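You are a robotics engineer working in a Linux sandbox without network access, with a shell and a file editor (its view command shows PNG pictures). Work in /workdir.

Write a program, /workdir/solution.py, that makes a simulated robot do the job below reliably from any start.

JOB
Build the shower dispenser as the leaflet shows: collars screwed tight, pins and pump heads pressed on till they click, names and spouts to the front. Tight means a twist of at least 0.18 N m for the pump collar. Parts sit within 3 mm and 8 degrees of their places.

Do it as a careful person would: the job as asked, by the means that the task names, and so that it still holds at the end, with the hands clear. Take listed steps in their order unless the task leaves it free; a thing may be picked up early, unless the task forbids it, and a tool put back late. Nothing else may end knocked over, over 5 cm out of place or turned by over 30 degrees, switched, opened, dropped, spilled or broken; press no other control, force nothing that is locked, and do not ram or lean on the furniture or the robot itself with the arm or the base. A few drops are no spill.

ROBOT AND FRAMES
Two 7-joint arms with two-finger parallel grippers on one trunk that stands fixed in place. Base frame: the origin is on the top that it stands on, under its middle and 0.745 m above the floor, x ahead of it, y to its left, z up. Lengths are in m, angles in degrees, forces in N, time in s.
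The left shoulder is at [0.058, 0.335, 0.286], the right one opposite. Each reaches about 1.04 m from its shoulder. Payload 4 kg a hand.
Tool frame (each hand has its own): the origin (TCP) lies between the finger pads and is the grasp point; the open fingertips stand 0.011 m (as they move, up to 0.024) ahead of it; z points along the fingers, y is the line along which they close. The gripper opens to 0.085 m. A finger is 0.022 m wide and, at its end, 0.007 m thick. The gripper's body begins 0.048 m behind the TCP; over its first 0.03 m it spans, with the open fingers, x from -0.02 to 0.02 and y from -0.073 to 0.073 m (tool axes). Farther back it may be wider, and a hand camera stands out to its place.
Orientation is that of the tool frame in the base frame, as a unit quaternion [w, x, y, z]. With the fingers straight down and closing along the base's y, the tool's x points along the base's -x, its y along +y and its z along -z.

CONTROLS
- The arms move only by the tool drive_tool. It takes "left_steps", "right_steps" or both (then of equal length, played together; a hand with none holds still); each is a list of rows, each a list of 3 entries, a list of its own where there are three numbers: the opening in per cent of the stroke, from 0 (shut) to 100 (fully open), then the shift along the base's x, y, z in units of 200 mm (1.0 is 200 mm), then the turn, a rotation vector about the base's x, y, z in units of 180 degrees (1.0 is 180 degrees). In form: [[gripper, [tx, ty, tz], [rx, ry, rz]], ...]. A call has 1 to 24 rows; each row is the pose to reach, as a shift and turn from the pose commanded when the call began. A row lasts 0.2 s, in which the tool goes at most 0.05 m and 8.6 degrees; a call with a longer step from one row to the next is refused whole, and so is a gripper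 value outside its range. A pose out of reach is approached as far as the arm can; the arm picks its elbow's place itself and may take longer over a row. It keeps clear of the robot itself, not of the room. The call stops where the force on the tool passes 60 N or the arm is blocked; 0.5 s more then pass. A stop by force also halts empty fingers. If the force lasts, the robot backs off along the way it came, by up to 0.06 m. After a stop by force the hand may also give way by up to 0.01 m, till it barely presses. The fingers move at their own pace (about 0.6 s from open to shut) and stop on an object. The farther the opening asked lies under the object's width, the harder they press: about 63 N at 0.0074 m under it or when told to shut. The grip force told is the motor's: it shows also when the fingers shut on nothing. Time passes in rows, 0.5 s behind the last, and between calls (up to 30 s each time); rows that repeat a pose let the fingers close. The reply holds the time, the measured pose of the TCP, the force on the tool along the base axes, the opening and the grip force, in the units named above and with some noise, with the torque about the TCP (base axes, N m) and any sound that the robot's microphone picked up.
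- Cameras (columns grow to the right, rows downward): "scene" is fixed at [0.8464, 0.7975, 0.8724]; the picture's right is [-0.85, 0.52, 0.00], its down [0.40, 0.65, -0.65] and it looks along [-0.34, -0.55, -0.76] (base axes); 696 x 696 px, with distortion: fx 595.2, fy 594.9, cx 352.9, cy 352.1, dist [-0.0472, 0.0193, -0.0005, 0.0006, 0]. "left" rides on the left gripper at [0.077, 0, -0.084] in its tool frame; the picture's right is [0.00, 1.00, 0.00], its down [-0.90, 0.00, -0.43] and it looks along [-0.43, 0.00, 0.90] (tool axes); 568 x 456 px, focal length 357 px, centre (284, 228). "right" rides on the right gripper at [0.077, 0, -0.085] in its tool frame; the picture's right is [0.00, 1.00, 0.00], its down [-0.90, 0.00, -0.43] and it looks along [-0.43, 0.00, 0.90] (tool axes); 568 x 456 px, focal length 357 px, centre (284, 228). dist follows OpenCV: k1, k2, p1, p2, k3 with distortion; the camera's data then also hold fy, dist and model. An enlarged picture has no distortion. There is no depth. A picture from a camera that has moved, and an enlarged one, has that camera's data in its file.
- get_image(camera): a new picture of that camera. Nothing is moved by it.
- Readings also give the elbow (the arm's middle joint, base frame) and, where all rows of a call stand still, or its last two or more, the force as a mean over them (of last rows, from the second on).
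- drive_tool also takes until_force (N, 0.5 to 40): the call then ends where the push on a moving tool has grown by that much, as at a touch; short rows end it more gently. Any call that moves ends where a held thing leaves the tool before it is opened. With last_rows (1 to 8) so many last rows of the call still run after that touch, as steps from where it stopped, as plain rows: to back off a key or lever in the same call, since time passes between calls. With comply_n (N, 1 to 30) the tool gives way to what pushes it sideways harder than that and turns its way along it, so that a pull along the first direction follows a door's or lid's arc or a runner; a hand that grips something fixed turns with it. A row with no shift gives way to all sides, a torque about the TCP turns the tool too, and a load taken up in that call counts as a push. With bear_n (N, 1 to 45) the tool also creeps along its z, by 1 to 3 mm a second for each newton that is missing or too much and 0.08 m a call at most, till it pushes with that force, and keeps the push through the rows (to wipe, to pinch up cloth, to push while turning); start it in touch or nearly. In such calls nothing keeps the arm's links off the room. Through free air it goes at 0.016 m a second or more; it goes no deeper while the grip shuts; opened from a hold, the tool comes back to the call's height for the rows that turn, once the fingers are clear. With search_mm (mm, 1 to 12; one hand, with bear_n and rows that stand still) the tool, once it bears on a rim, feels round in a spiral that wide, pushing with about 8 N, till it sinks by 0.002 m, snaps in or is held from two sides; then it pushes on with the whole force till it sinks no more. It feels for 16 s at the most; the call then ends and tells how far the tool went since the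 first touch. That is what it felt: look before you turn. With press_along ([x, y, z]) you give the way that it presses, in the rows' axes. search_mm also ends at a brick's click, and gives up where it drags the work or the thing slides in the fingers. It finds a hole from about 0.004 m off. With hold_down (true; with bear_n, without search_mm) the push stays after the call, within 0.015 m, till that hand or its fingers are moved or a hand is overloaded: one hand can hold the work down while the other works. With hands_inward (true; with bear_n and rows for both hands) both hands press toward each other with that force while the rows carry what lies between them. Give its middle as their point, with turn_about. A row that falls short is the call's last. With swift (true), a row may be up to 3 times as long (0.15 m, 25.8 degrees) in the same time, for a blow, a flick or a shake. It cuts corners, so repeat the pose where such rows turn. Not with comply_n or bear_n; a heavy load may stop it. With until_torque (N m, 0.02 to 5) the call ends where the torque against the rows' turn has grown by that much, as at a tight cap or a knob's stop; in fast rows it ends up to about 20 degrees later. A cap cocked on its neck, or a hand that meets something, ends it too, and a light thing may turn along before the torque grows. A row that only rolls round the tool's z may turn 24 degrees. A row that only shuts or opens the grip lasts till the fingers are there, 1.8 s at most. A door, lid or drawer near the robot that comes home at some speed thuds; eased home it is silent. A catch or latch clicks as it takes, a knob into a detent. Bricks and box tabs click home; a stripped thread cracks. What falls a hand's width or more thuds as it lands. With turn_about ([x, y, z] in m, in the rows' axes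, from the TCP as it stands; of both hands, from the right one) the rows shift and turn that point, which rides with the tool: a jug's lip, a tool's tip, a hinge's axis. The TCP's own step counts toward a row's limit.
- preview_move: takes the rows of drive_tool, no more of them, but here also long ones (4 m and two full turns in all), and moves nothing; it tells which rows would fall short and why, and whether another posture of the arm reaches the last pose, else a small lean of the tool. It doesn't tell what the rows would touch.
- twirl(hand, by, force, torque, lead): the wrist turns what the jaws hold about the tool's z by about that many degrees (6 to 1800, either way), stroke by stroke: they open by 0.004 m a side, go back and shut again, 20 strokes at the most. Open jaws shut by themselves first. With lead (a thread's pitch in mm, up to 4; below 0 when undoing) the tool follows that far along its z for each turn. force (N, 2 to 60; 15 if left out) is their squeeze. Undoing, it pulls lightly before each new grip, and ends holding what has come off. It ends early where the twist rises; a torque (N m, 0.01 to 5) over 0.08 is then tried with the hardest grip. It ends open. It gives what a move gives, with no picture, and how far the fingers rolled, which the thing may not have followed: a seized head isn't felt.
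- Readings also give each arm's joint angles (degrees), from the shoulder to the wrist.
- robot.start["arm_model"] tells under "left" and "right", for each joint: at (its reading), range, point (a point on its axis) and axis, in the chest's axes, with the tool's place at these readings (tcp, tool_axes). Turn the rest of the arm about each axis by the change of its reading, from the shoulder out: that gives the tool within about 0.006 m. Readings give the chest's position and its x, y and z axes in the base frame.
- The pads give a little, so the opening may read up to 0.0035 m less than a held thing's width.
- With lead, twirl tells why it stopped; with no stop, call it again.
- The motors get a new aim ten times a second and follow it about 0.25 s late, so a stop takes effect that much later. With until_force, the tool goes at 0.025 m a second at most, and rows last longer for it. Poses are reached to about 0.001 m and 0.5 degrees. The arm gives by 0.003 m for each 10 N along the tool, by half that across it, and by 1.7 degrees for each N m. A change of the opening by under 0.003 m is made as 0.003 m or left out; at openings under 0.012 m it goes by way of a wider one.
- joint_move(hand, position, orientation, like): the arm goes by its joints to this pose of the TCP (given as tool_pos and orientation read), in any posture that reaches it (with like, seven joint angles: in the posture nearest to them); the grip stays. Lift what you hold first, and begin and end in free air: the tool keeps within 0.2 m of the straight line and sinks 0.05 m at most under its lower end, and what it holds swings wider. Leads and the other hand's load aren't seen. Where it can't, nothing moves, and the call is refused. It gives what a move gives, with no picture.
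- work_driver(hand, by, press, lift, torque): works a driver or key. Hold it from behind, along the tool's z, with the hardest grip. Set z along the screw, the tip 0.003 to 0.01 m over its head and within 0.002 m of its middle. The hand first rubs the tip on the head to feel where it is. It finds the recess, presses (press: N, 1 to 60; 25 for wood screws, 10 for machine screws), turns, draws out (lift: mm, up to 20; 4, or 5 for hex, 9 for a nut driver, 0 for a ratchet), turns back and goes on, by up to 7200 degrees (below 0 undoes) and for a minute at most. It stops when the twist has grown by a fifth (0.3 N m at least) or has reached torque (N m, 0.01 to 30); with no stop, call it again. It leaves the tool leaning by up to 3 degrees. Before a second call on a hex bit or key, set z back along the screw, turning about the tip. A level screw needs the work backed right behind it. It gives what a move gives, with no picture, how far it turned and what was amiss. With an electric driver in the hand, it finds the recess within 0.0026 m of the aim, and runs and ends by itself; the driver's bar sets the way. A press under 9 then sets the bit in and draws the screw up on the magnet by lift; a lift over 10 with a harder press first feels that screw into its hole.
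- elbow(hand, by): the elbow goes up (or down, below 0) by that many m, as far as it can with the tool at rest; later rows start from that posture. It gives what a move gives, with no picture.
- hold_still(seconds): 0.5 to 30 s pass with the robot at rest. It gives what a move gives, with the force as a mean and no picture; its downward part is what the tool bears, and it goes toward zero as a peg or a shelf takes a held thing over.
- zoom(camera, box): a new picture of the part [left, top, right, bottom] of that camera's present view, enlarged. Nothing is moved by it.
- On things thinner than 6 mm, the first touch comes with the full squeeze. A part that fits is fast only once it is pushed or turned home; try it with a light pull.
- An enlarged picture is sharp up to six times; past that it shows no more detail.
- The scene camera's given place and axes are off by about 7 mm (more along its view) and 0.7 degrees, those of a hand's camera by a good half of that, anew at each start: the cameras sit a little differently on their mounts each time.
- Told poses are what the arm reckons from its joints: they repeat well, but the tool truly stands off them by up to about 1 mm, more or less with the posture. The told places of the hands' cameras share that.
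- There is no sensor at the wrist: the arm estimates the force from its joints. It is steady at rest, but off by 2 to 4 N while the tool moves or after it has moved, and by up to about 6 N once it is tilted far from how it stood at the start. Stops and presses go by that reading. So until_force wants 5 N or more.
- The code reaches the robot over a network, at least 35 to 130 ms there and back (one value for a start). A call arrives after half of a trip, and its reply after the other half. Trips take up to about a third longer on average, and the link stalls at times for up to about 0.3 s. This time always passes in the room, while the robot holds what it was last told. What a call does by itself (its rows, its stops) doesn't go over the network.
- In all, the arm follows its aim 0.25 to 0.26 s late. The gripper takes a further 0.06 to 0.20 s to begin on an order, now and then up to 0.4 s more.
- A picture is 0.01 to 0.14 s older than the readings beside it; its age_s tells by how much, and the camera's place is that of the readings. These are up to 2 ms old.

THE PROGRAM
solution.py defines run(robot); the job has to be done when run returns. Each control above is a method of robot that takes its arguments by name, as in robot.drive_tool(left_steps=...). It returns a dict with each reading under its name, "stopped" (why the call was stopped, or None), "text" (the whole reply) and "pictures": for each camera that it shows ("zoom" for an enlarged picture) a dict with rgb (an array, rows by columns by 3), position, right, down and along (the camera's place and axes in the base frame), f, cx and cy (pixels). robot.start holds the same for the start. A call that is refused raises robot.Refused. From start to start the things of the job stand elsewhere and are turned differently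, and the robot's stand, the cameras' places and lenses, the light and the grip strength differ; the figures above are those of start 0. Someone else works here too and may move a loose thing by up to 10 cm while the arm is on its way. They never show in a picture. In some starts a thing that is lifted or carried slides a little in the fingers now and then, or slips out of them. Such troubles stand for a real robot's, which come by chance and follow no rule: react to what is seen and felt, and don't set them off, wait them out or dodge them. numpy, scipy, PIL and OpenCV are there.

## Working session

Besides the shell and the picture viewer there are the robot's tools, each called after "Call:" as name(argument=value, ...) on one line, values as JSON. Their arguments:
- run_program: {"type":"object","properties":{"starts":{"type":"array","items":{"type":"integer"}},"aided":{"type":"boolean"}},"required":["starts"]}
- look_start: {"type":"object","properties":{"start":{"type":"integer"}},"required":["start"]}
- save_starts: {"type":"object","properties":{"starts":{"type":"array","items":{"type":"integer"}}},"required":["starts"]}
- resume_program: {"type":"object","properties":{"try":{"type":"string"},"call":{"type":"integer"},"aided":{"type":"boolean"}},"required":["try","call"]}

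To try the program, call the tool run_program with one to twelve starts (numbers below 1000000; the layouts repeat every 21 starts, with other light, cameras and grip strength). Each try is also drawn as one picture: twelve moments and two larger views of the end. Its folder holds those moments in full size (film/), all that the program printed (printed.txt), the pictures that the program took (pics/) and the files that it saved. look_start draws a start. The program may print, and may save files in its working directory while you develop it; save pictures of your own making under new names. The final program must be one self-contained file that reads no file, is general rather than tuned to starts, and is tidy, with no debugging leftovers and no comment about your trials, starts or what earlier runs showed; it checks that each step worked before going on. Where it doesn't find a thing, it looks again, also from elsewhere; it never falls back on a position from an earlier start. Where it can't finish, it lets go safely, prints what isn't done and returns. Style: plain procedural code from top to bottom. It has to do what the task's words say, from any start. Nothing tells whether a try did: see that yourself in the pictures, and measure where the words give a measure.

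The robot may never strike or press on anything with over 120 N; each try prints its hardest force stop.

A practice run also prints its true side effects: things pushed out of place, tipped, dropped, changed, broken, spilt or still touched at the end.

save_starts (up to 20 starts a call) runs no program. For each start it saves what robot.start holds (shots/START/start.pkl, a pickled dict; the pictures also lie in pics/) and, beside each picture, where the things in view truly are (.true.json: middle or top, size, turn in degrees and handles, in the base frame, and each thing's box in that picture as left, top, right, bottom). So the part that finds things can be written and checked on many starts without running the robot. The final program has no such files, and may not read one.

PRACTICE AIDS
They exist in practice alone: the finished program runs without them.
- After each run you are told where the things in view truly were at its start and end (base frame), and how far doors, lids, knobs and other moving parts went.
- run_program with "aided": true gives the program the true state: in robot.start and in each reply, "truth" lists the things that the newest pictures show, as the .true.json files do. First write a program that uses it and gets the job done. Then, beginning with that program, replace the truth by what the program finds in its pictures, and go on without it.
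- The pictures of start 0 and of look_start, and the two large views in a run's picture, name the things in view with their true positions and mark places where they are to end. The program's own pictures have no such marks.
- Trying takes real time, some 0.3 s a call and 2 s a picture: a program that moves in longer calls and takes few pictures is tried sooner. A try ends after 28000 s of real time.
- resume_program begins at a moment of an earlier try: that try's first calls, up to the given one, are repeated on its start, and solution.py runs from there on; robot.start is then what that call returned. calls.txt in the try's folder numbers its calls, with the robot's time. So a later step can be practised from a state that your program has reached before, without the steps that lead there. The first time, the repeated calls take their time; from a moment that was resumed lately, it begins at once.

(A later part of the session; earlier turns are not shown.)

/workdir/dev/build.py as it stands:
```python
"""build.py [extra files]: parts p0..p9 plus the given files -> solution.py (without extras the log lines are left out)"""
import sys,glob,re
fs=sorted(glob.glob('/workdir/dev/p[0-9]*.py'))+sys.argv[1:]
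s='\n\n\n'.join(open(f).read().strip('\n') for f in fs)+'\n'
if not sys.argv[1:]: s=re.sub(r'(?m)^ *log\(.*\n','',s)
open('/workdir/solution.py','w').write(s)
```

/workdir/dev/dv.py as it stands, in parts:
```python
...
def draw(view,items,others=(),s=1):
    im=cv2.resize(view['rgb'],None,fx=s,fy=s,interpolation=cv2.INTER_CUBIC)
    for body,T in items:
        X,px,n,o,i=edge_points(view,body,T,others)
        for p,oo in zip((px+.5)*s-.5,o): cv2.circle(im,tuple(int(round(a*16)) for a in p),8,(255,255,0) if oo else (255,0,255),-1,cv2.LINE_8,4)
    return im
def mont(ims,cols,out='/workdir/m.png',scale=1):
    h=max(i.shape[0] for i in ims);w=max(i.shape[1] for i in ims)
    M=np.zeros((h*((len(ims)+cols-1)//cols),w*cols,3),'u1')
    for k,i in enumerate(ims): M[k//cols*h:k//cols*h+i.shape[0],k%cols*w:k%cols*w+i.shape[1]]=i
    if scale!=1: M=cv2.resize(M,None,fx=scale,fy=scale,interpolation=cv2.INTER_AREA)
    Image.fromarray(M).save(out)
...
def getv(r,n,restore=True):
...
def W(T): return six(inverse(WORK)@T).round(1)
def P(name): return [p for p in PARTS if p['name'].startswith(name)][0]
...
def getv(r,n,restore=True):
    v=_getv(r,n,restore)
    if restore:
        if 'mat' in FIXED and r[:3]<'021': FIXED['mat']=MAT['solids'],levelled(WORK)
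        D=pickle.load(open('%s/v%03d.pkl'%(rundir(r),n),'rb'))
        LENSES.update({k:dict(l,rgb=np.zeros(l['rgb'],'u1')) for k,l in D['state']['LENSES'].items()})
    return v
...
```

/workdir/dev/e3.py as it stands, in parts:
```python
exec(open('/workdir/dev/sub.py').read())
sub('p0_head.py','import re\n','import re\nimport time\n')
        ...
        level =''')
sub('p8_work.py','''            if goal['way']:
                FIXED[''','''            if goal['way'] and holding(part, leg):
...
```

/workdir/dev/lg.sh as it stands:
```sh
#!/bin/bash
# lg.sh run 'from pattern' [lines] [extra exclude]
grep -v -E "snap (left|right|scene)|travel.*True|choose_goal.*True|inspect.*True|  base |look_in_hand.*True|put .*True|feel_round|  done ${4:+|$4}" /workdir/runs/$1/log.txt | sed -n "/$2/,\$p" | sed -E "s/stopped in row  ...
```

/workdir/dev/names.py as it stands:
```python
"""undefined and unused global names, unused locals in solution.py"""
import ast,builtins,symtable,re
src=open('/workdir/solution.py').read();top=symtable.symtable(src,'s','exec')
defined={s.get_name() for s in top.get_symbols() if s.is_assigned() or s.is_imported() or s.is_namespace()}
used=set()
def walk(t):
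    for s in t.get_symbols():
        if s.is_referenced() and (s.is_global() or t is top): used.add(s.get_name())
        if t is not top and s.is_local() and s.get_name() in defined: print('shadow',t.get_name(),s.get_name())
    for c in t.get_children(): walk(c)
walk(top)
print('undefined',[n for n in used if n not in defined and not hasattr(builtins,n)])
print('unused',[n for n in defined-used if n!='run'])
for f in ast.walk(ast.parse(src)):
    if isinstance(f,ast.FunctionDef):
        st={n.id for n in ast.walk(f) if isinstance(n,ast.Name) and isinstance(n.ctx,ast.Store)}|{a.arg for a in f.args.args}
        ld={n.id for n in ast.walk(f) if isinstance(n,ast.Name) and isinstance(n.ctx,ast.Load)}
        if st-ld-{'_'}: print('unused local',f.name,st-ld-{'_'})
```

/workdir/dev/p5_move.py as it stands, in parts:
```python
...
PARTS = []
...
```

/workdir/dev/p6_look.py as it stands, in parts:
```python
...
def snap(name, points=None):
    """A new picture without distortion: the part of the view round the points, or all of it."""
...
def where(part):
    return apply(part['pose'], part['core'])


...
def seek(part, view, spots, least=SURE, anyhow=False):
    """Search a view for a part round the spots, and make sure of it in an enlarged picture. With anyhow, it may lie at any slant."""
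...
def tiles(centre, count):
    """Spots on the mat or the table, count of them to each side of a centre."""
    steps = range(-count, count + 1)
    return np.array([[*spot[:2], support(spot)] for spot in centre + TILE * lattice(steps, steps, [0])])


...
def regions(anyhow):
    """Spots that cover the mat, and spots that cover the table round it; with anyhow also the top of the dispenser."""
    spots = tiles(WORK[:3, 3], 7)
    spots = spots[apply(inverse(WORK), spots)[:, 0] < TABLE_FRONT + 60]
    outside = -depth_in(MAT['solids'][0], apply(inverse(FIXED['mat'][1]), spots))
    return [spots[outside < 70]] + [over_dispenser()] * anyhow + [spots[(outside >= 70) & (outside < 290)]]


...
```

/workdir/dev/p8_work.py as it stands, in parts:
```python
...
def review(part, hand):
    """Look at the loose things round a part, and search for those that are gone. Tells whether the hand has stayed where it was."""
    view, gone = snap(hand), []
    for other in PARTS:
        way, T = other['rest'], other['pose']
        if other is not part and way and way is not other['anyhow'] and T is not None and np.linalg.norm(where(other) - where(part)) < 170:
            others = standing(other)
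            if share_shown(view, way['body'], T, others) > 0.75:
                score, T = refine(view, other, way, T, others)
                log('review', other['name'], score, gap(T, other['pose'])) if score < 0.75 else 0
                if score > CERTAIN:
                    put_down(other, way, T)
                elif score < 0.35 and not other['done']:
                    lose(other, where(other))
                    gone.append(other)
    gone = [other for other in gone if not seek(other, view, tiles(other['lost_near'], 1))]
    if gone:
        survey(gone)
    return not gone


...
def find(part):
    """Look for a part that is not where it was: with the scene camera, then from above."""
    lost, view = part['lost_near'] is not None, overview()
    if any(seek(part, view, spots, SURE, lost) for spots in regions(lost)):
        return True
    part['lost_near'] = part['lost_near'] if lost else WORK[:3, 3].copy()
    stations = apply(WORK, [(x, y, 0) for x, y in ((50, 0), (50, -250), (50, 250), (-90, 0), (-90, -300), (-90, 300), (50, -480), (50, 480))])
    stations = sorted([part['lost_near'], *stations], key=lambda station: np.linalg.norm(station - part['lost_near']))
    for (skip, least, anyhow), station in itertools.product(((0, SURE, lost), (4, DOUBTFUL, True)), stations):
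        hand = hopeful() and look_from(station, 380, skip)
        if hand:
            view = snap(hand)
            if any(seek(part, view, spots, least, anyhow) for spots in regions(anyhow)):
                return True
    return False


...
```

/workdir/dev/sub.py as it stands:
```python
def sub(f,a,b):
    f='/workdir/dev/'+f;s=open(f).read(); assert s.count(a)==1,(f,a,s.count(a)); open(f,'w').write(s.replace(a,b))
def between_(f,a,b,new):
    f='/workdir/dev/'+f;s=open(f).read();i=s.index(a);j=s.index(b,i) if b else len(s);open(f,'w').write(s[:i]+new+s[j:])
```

```bash
cd /workdir; cat dev/p7_plan.py; cat dev/dv.py
```

```text
# ---------------------------------------------------------------- planning

HOVER = 70.0
LET_GO = 4.5
PAD_SPOTS = ((0, 99, 0), (0, 2.5, 1.5), (0, 1.6, 2.2), (7, 4, 1.2), (-7, 4, 1.2), (9.5, 1.3, 3), (-9.5, 1.3, 3))
PARKED_ARM = [rod(55, 0, 720)]
GRASPS = {}
PLANNED = {}


def grasps(part):
    """All the ways to hold a part: the tool's poses and the fingertips' corners in the part's frame, the widths and the costs."""
    if part['kind'] not in GRASPS:
        rows = []
        for (point, line, across, depth), flip, tilt, (aside, deepest, extra) in itertools.product(part['grips'], (0, 180), range(-180, 180, 15), PAD_SPOTS):
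            G = shift(*point) @ line @ turn('z', flip) @ DOWN @ turn('y', tilt) @ shift(aside, 0, min(depth, deepest) - fingertip(across))
            tips = apply(G, lattice((-11, 11), (-across / 2, across / 2), [fingertip(across)]))
            out_of_view = 1.2 * (apply(inverse(G), corners(part['body']))[:, 0].max() > 80)
            rows.append((G, tips, across, extra + out_of_view + np.linalg.norm(point - part['core']) / 25 + across / 30))
        GRASPS[part['kind']] = [np.array(column) for column in zip(*rows)]
    return GRASPS[part['kind']]


def once(function, T, *arguments):
    """Work a thing out for a tool pose only once while a plan is made."""
    key = (function, (T[:3].round(2) + 0.0).tobytes()) + tuple(a for a in arguments if isinstance(a, (str, float)))
    if key not in PLANNED:
        PLANNED[key] = function(T, *arguments)
    return PLANNED[key]


def hand_room(T, across, opening, world):
    """The least room for a hand that comes to T along its fingers and closes there from opening to across."""
    there = np.vstack([hand_cloud(opening), hand_cloud(across + 2)[::2]])
    least = clearance(placed(there, [T]), world, 5.0)
    if least < 0:
        return least
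    return min(least, clearance(placed(hand_cloud(opening)[::2], [T @ shift(0, 0, -back) for back in (12, 35, HOVER)]), world, 5.0))


def way_in(T, across, world):
    """How wide to open for a grasp, and what the lack of room costs; None where there is no room."""
    options = []
    for spare in (16, 10, 6):
        least = hand_room(T, across, across + spare, world)
        if least > 0.35:
            options.append((1.5 / (0.5 + least) + 8 / spare, across + spare))
        if least > 0.9 or least < -6:
            break
    return min(options, default=None)


def release_height(T, across, drop, world):
    """How far over the pose T the hand has room to let go; None where that is more than drop."""
    height = 0.0
    while height <= drop:
        least = hand_room(raised(T, height), across, across + LET_GO, world)
        if least > 0.45:
            return height
        height += max(0.8 - least, 0.7)
    return None


def arm_cost(T, hand, world):
    """What the easiest posture costs in which the arm reaches T and keeps clear."""
    other = [(PARKED_ARM, shift(*ARMS[HANDS[hand == 'left']]['shoulder'][:2], 0))]
    for q, cost in itertools.islice(zip(*postures(hand, T)), 8):
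        if clearance(arm_cloud(hand, q), world + other, 1.0) > 0:
            return cost + 0.3 * np.abs(q - joints(hand)).max() / 90
    return np.inf


def lift_height(part):
    """How far a part has to rise to be clear of its holder, of the dispenser and of its neighbours."""
    cloud, world = part_cloud(part), surroundings(part)
    return next((up for up in range(25, 130, 10) if clearance(placed(cloud, [raised(part['pose'], up)]), world) > 8), 25)


def goals_at(part, T, way=None):
    """The poses that leave a part the same as at T; way is how it lies there, None in its place."""
    limits = dict(entry=10, drop=2.0, lean=77) if way else {key: part[key] for key in ('entry', 'drop', 'lean')}
    return [dict(limits, pose=T @ turn('z', yaw), way=way) for yaw in np.arange(0, 360, 360 / (part['turns'] or 12))]


def landing(part, hand, G, across, goal, world):
    """What it costs to put a part that is held by G at a goal, and how high over it to let go."""
    T = goal['pose'] @ G
    height = once(release_height, T, float(across), float(goal['drop']), world)
    if height is None or part['clicks'] and not goal['way'] and apply(G, [0, 0, fingertip(across)])[0] > 25:
        return np.inf, None
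    return height / 8 + max(once(arm_cost, raised(T, up), hand, world) for up in (0, goal['entry'] + 35)), height


def mishaps(part, hand, hold):
    """What a grasp costs for being like those that the hand has tried in vain."""
    gaps = [gap(hold, T) for h, T in part['failed'] if h == hand]
    return sum(8 * max(1 - far / 80 - turned / 60, 0) for far, turned in gaps)


def best_leg(part, T, lift, goals, world, bound=np.inf):
    """The cheapest way, under the bound, to take a part that lies at T to one of the goals; None if there is none."""
    if not goals:
        return None
    G, tips, across, price = grasps(part)
    upward = T[2, :3] @ G[:, :3, :3]
    usable = np.flatnonzero((upward[:, 2] < -0.22) & (np.abs(upward[:, 1]) < 0.6)
                            & (apply(T, tips)[..., 2].min(1) > support(apply(T, part['core'])) + 0.3))
    ends = np.array([goal['pose'][2, :3] for goal in goals]) @ G[usable, :3, :3]
    leans = [np.degrees(np.arccos(np.clip(-z, -1, 1))) for z in (upward[usable, 2:], ends[..., 2])]
    plain = price[usable, None] + sum(lean / 20 + (lean / 45) ** 2 for lean in leans)
    plain[(leans[1] > goals[0]['lean']) | (np.abs(ends[..., 1]) > 0.15)] = np.inf
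    best, with_part = None, world + [(part['body']['solids'], T)]
    for row, column in zip(*np.unravel_index(np.argsort(plain, axis=None), plain.shape)):
        i, goal = usable[row], goals[column]
        if plain[row, column] + 0.8 >= bound:
            break
        hold = T @ G[i]
        opening = once(way_in, hold, float(across[i]), with_part)
        for hand in HANDS * (opening is not None):
            cost = plain[row, column] + opening[0] + (hand != STATE['busy']) + mishaps(part, hand, hold)
            if cost < bound:
                cost += max(once(arm_cost, pose, hand, world) for pose in (hold, hold @ shift(0, 0, -HOVER), raised(hold, lift)))
            if cost < bound:
                more, height = landing(part, hand, G[i], across[i], goal, world)
                if cost + more < bound:
                    bound = cost + more
                    best = dict(cost=bound, hand=hand, G=G[i], across=across[i], opening=opening[1], goal=goal, height=height)
    return best


def free_spots(world, count=2):
    """Places on the mat that have the most room round them."""
    spots = apply(FIXED['mat'][1], lattice(range(-20, 170, 25), range(-330, 331, 30), [0]))
    things = [thing for thing in world if thing is not FIXED['mat'] and thing is not TABLE]
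    worth = np.array([clearance(np.column_stack([p + [[0, 0, 5], [0, 0, 40]], [0, 0]]), things, 95.0) for p in spots])
    worth -= 0.04 * np.linalg.norm(spots - WORK[:3, 3], axis=1)
    chosen = []
    for _ in range(count):
        chosen.append(spots[worth.argmax()])
        worth[np.linalg.norm(spots - chosen[-1], axis=1) < 130] = -1e3
    return chosen


def stopovers(part, world):
    """Poses on the mat in which a part could be put down on its way, each with its way of lying."""
    cloud, things = part_cloud(part), [thing for thing in world if thing is not FIXED['mat'] and thing is not TABLE]
    for spot, way, flip in itertools.product(free_spots(world), part['rests'], (0, 180)):
        pose = way['pose'] @ turn('z', flip)
        if placed(cloud, [pose])[:, 2].min() < 1 and (not flip or part['kind'] == 'plate' and pose[2, 2] < 0.9):
            core = apply(pose, part['core'])
            for yaw in headings(part, way)[::4]:
                T = shift(*spot) @ turn('z', yaw + heading(WORK[:, 0])) @ shift(-core[0], -core[1], 0) @ pose
                points = placed(cloud, [T])
                if clearance(points, things) > 6 and all(support(p) for p in points[::40, :3]):
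                    yield T, way


def due(part):
    """Whether a part is the next in the leaflet's order."""
    return part is next(p for p in PARTS if not p['done'])


def by_stopover(part, lift, stops, goals, world, bound):
    """The first leg of the cheapest way, under the bound, that leads over one of the stops to one of the goals; None if there is none."""
    best = None
    for T, way in stops:
        leg = best_leg(part, part['pose'], lift, goals_at(part, T, way), world, bound - 3)
        onward = leg and best_leg(part, T, 25, goals, world, min(bound - leg['cost'], 30))
        if onward:
            best, bound = leg, leg['cost'] + onward['cost'] - 1.2
    return best


def plan(part, earlier=None):
    """The next leg of a part's way: straight to its place, or else to a stopover from which it can go on.

    A part whose turn has not come goes to a stopover. The stopover of an earlier plan is kept while it serves.
    """
    PLANNED.clear()
    world, goals, lift = surroundings(part), goals_at(part, WORK @ part['place']), lift_height(part)
    if earlier and earlier['goal']['way']:
        best = best_leg(part, part['pose'], lift, goals_at(part, earlier['goal']['pose'], earlier['goal']['way']), world, earlier['cost'] + 3)
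        if best:
            return best
    best = best_leg(part, part['pose'], lift, goals, world) if due(part) else None
    if best and best['cost'] < 16:
        return best
    stops = list(stopovers(part, world))
    if not best and not best_leg(part, part['pose'], lift, [goal for T, way in stops for goal in goals_at(part, T, way)], world):
        return None
    for _ in range(3):
        best = by_stopover(part, lift, stops, goals, world, best['cost'] - 8 if best else np.inf) or best
        if best:
            break
        goals = [goal for T, way in stops if best_leg(part, T, 25, goals, world, 17) for goal in goals_at(part, T, way)]
    return best
import re,itertools,numpy as np,cv2,pickle,glob,sys,time
from scipy.spatial.transform import Rotation
from PIL import Image
np.set_printoptions(precision=2,suppress=True,linewidth=170)
for _f in sorted(glob.glob('/workdir/dev/p[1-9]*.py')): exec(compile(open(_f).read(),_f,'exec'))
def load(d,n,ks=None):
    D=pickle.load(open(f'{d}/{n}.pkl','rb'))
    return [dict(as_view(p,D['hand']),r=D['r']) for k,p in enumerate(D['pics']) if ks is None or k in ks]
def draw(view,items,others=(),s=1):
    im=cv2.resize(view['rgb'],None,fx=s,fy=s,interpolation=cv2.INTER_CUBIC)
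    for body,T in items:
        X,px,n,o,i=edge_points(view,body,T,others)
        for p,oo in zip((px+.5)*s-.5,o): cv2.circle(im,tuple(int(round(a*16)) for a in p),8,(255,255,0) if oo else (255,0,255),-1,cv2.LINE_8,4)
    return im
def mont(ims,cols,out='/workdir/m.png',scale=1):
    h=max(i.shape[0] for i in ims);w=max(i.shape[1] for i in ims)
    M=np.zeros((h*((len(ims)+cols-1)//cols),w*cols,3),'u1')
    for k,i in enumerate(ims): M[k//cols*h:k//cols*h+i.shape[0],k%cols*w:k%cols*w+i.shape[1]]=i
    if scale!=1: M=cv2.resize(M,None,fx=scale,fy=scale,interpolation=cv2.INTER_AREA)
    Image.fromarray(M).save(out)
def six(T): return np.r_[T[:3,3],Rotation.from_matrix(T[:3,:3]).as_euler('xyz',degrees=True)]
def joint(items,reaches,eye='left',fixeye=False):
    """items: list of dict(views, make(params)->shape, par{}, free[], T, spread)"""
    for reach in reaches:
        n=6+sum(6+len(it.get('free',[])) for it in items);H=np.zeros((n,n));g=np.zeros(n);k=6;st=[]
        H[:6,:6]=np.diag(np.array([10,10,10,.02,.02,.02])**-2.)*(1e12 if fixeye else 1)
        for it in items:
            free=it.get('free',[]);par=it.get('par',{});b=it['make'](**par);T=it['T'];m=6+len(free);db=[]
            for f in free:
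                for e in (.002,-.002):
                    b2=it['make'](**dict(par,**{f:par[f]+e}))
                    if len(b2['P'])==len(b['P']):break
                else: b2=b
                db.append((b2,e))
            ws=[]
            for v in it['views']:
                X,way,e,w,idx=edge_rows(v,b,T,reach,it.get('others',()))
                if not len(X):continue
                C=camera(v);wl=way@C[:3,:3]
                J=np.zeros((len(X),n));J[:,:6]=-np.c_[wl,np.cross(apply(inverse(C),X),wl)]
                J[:,k:k+6]=np.c_[way,np.cross(X-T[:3,3],way)]
                for j,(b2,eps) in enumerate(db):
                    out=unit(X-apply(T,b['P'][idx]))
                    J[:,k+6+j]=((((b2['P']-b['P'])[idx]@T[:3,:3].T)+out*(b2['radius']-b['radius'])[idx,None])*way).sum(1)/eps
                ww=w/(.35+.5*reach)**2;H+=J.T@(J*ww[:,None]);g+=J.T@(ww*e);ws.append(np.c_[w,e])
            sp=np.array(it.get('spread',[5]*6),float);sp[3:]=np.radians(sp[3:])
            H[k:k+m,k:k+m]+=np.diag(np.r_[np.maximum(sp,1e-6),np.full(len(free),1.)]**-2);k+=m
            ws=np.vstack(ws);st.append((round(np.minimum(ws[:,0]*2.5,1).mean(),2).item(),round(np.sqrt((ws[:,0]*ws[:,1]**2).sum()/ws[:,0].sum()),3).item()))
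        x=np.linalg.solve(H,g);sd=np.sqrt(np.diag(np.linalg.inv(H)));EYES[eye]=EYES.get(eye,np.eye(4))@nudge(np.eye(4),x[:6]);k=6
        for it in items:
            it['T']=nudge(it['T'],x[k:k+6]);k+=6;it['sd']={}
            for f in it.get('free',[]): it['par'][f]+=x[k];it['sd'][f]=sd[k];k+=1
    print('eye',six(EYES[eye]),st)
    for it in items: print('  ',it.get('name',''),six(it['T']),' '.join('%s=%.2f(%.2f)'%(f,it['par'][f],it['sd'][f]) for f in it.get('free',[])))
import warnings;warnings.filterwarnings('ignore')
def rundir(r): return '/workdir/runs/'+r if isinstance(r,str) and not r.startswith('/') else r
def getv(r,n,restore=True):
    D=pickle.load(open('%s/v%03d.pkl'%(rundir(r),n),'rb'));rgb=cv2.imdecode(D['jpg'],1)
    v=dict(D['view'],rgb=rgb,like={},soft=cv2.GaussianBlur(np.sqrt(rgb.astype(np.float32)+12)*20,(0,0),0.8))
    if 'cast' not in v:
        v['cast']=0
        if CASTS.get('run')!=r:
            CASTS.clear();CASTS['run']=r
            for k in range(9,nlast(r),5):
                E=pickle.load(open('%s/v%03d.pkl'%(rundir(r),k),'rb'));white_balance(dict(E['view'],rgb=cv2.imdecode(E['jpg'],1)))
        white_balance(v)
    if restore:
        s=D['state'];EYES.clear();EYES.update(s['EYES']);FIXED.clear();FIXED.update(s['FIXED']);WORK[:]=s['WORK'];ARMS.update(s['ARMS']);STATE.update(reply=D['reply'],busy=s['busy'])
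        PARTS[:]=kit()
        PARTS.extend(new_part('tube','tube','wood') for _ in s['parts'][len(PARTS):])
        for p,q in zip(PARTS,s['parts']): p.update({k:x for k,x in q.items() if k not in('place',)},rest=None if q['rest'] is None else p['rests'][min(q['rest'][0],len(p['rests'])-1)] if q['rest'] else p['anyhow'])
    return v
def nlast(r): return len(glob.glob(rundir(r)+'/v*.pkl'))
def W(T): return six(inverse(WORK)@T).round(1)
def P(name): return [p for p in PARTS if p['name'].startswith(name)][0]
def log(*a): print(*a)
def _s(T): return W(T) if isinstance(T,np.ndarray) else ('way%d'%([i for k in KINDS.values() for i,w in enumerate(k['rests']) if w is T]+[-1])[0] if T else None)
_getv=getv
def getv(r,n,restore=True):
    v=_getv(r,n,restore)
    if restore:
        if 'mat' in FIXED and r[:3]<'021': FIXED['mat']=MAT['solids'],levelled(WORK)
        D=pickle.load(open('%s/v%03d.pkl'%(rundir(r),n),'rb'))
        LENSES.update({k:dict(l,rgb=np.zeros(l['rgb'],'u1')) for k,l in D['state']['LENSES'].items()})
    return v
def due(part): return True
import ast
def setcall(r,n):
    b=re.search(r'\n%d \w+ \{.*?(?=\n\d+ [a-z_]+ \{)'%n,open(rundir(r)+'/texts.txt').read(),re.S)[0]
    STATE['reply']=dict(STATE['reply'],**{k:ast.literal_eval(x) for k,x in re.findall(r'\n((?:left|right)_[a-z_ ]+): (.*)',b)})
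STATE.update(bumps=0,give_up=1e9)
```

```bash
cd /workdir; python - <<'E'
exec(open('/workdir/dev/sub.py').read())
sub('p8_work.py',"""            if any(seek(part, view, spots, least, anyhow) for spots in regions(anyhow)):
                return True""","""            if any(seek(part, view, spots[np.linalg.norm(spots - station, axis=1) < 340], least, anyhow) for spots in regions(anyhow)):
                return True""")
sub('p8_work.py',"""    view, gone = snap(hand), []
    for other in PARTS:
        way, T = other['rest'], other['pose']
        if other is not part and way""","""    view, gone = snap(hand), []
    for other in PARTS:
        way, T = other['rest'], other['pose']
        if T is None and (part['kind'], other['kind']) == ('pin', 'tube'):
            seek(other, view, tiles(where(part), 1))
        if other is not part and way""")
E
dev/lg.sh 024_start57 'second pin' 40 2>/dev/null | cut -c1-200 | head -60
```

```text
 49 45.3 recognise second pin scene [672.42 457.62 29. ] 15.52 -> (0.82,way1,W[181.4 249.7 7.5 1.1 89.3 -5.3])
 49 45.3 seek second pin scene arr(36, 3) -> True
 50 45.3 recognise green name plate scene [ 649.05 -135. 18. ] 21.40 -> (0.97,way0,W[ 170.2 -340.3 0. 0. 0. 179.6])
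 50 45.3 seek green name plate scene arr(36, 3) -> True cpu1.2
 51 45.3 recognise orange name plate scene [653.17 45.12 22. ] 21.40 -> (0.95,way0,W[ 170.2 -175.7 0. -0. -0.1 -0.1])
 51 45.3 seek orange name plate scene arr(36, 3) -> True cpu1.9
 52 45.3 recognise blue name plate scene [651.8 -52.5 18. ] 21.40 -> (0.96,way0,W[ 170.3 -257.9 0. 0. 0. 179.7])
 52 45.3 seek blue name plate scene arr(36, 3) -> True cpu1.3
 52 45.3 survey list -> None cpu50.1
 54 45.3 recognise empty tube scene [649.05 16.25 24. ] 11.78 -> (0.55,way0,W[ 173.2 -187.2 0. -0. -0. 0.3])
 54 45.3 seek empty tube scene arr(36, 3) -> False
 54 45.3 seek empty tube scene arr(36, 3) -> False
 54 45.3 survey (empty tube) -> None
 54 45.3 get_ready <__main__.Robot object at 0x7ffbc6fbe7b0> -> True cpu53.7
 54 45.3 [484.05 210.12 12. 0. 0. -0.25] [ 1.14 -2.92 1.66 -0.3 -0.03 0.1 ] [ -0.89 -10.1 0.61 -0.05 0. -0.06]
 54 45.3 drip trough W[ 33.3 -260.4 -0. -0.1 0. 0. ] [0] False
 54 45.3 drip grid W[ 114.2 -277.8 0.1 -0.1 -0.1 4.3] [0] False
 54 45.3 green name plate W[ 170.2 -340.3 0. -0. -0. -0.4] [0] False
 54 45.3 orange name plate W[ 170.2 -175.7 0. -0. -0.1 -0.1] [0] False
 54 45.3 blue name plate W[ 170.3 -257.9 0. -0. -0. -0.3] [0] False
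 54 45.3 green bottle W[ -54.1 -240.4 -0. -0.1 0. 69.6] [0] False
 54 45.3 orange bottle W[ -62.9 -358.5 -0. -0.2 0. 69.6] [0] False
 54 45.3 blue bottle W[ -35. -175.3 -0. -0.1 -0.2 0.2] [0] False
 54 45.3 locking bar W[155.2 0.4 10.1 -0. -0. 0. ] [0] False
 54 45.3 first pin W[180.1 195.7 23. 0. -0.1 -0. ] [0] False
 54 45.3 second pin W[181.4 249.7 7.5 0. 89.3 -6.4] [1] False
 54 45.3 pump green bottle W[-35.4 339.7 98. 0.2 -0.2 -0. ] [0] False
 54 45.3 pump orange bottle W[-35.3 257.6 98. 0.1 -0.2 -0. ] [0] False
 54 45.3 pump blue bottle W[-35.3 175.5 98. 0.1 -0.1 -0. ] [0] False
 54 45.3 collar green bottle W[ 44.3 157.5 0. 0. -0. -0. ] [0] False
 54 45.3 collar orange bottle W[ 30.3 257.7 0. 0. -0. -0. ] [0] False
 54 45.3 collar blue bottle W[ 30.3 339.9 0. 0. -0. -0. ] [0] False
 54 45.3 head green bottle W[ 90. 340.2 0. -0. -0. -0.1] [0] False
 54 45.3 head orange bottle W[ 90.1 257.9 0. -0. -0. 0. ] [0] False
 54 45.3 head blue bottle W[ 90. 175.7 0. -0. -0. 0. ] [0] False
 54 45.3 empty tube None [] True
 54 45.3 ===== drip trough
 54 45.3 plan drip trough ('left', '3.2', 19.0, 'W[ 53.8 -272.4 31.9 180. -0.1 -90. ]', 'W[ 80.9 -12. 37.9 -180. 0. -90. ]', '0.0', False)
 60 107.3 inspected 0.99 way0 W[ 35.2 -259.8 0.1 0.1 -0. 0.1]
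 61 107.3 plan drip trough ('left', '2.7', 19.0, 'W[ 55.7 -271.8 32. -180. 0.1 -89.9]', 'W[ 80.9 -12. 37.9 -180. 0. -90. ]', '0.0', False)
```

```bash
cd /workdir; cat > /tmp/t1.py <<'E'
exec(open('/workdir/dev/dv.py').read())
ims=[]
for n in range(112,121):
    v=getv('024_start57',n)
    print(n,v['name'],v['f'])
    if v['f']<400 and v['name']!='scene':
        tube=PARTS[-1]; pin=P('second pin')
        print(tube['pose'], W(pin['pose']) if pin['pose'] is not None else None)
        if pin['pose'] is None: continue
        snap=lambda name,points=None:v
        t=time.time(); r=seek(tube,v,tiles(where(pin),1)); print(r, W(tube['pose']) if r else None, time.time()-t)
        print(seek(tube,v,tiles(where(pin),1)[:0]))
        ims.append(draw(v,[(tube['body'],tube['pose'])] if r else []))
mont(ims,2)
E
python /tmp/t1.py
```

```text
112 left 974.7
113 left 1023.8
114 left 837.9
115 left 357.0
None [ 179.5  245.8    7.6 -170.9   89.7 -177.2]
True [179.2 264.3   0.1  -0.1  -0.2   0. ] 0.21186280250549316
False
116 left 834.4
117 left 814.3
118 left 357.0
None [180.9 245.7   7.6  -2.4  89.   -8.9]
True [180.1 264.2   0.1  -0.1  -0.3   0. ] 0.16387939453125
False
119 left 805.9
120 left 968.9
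```

View /workdir/m.png

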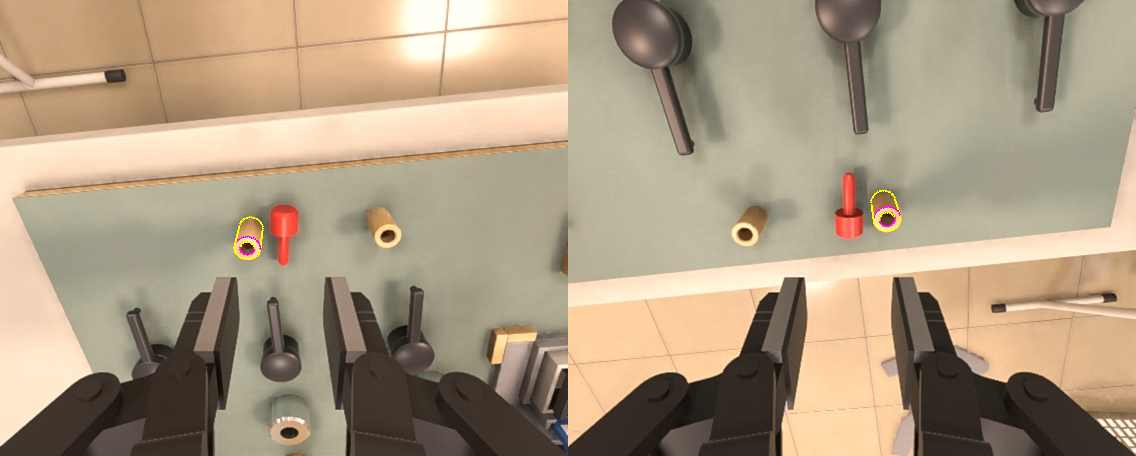

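```bash
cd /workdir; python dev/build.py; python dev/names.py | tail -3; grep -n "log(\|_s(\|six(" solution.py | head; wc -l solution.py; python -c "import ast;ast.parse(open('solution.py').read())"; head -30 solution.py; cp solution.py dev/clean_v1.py
```

```text
shadow roll_to k
undefined []
unused []
546:        R, G, B = (np.log(cv2.GaussianBlur(view['rgb'].astype(np.float32), (0, 0), 0.7) + 6) - np.float32(view['cast'])).transpose(2, 0, 1)
1050:        colour = np.median(np.log(sample(view['rgb'], view['mat']) + 6.0), 0)
2226 solution.py
"""Builds the shower dispenser as its leaflet shows. Lengths are in mm and angles in degrees."""
import itertools
import re
import time

import cv2
import numpy as np
from scipy.spatial.transform import Rotation


# ---------------------------------------------------------------- frames

def first(row):
    return row[0]


def unit(v):
    v = np.asarray(v, float)
    return v / np.maximum(np.linalg.norm(v, axis=-1, keepdims=True), 1e-12)


def frame(p=(0, 0, 0), rot=None):
    T = np.eye(4)
    T[:3, 3] = p
    if rot is not None:
        T[:3, :3] = rot
    return T


def shift(x, y, z):
```

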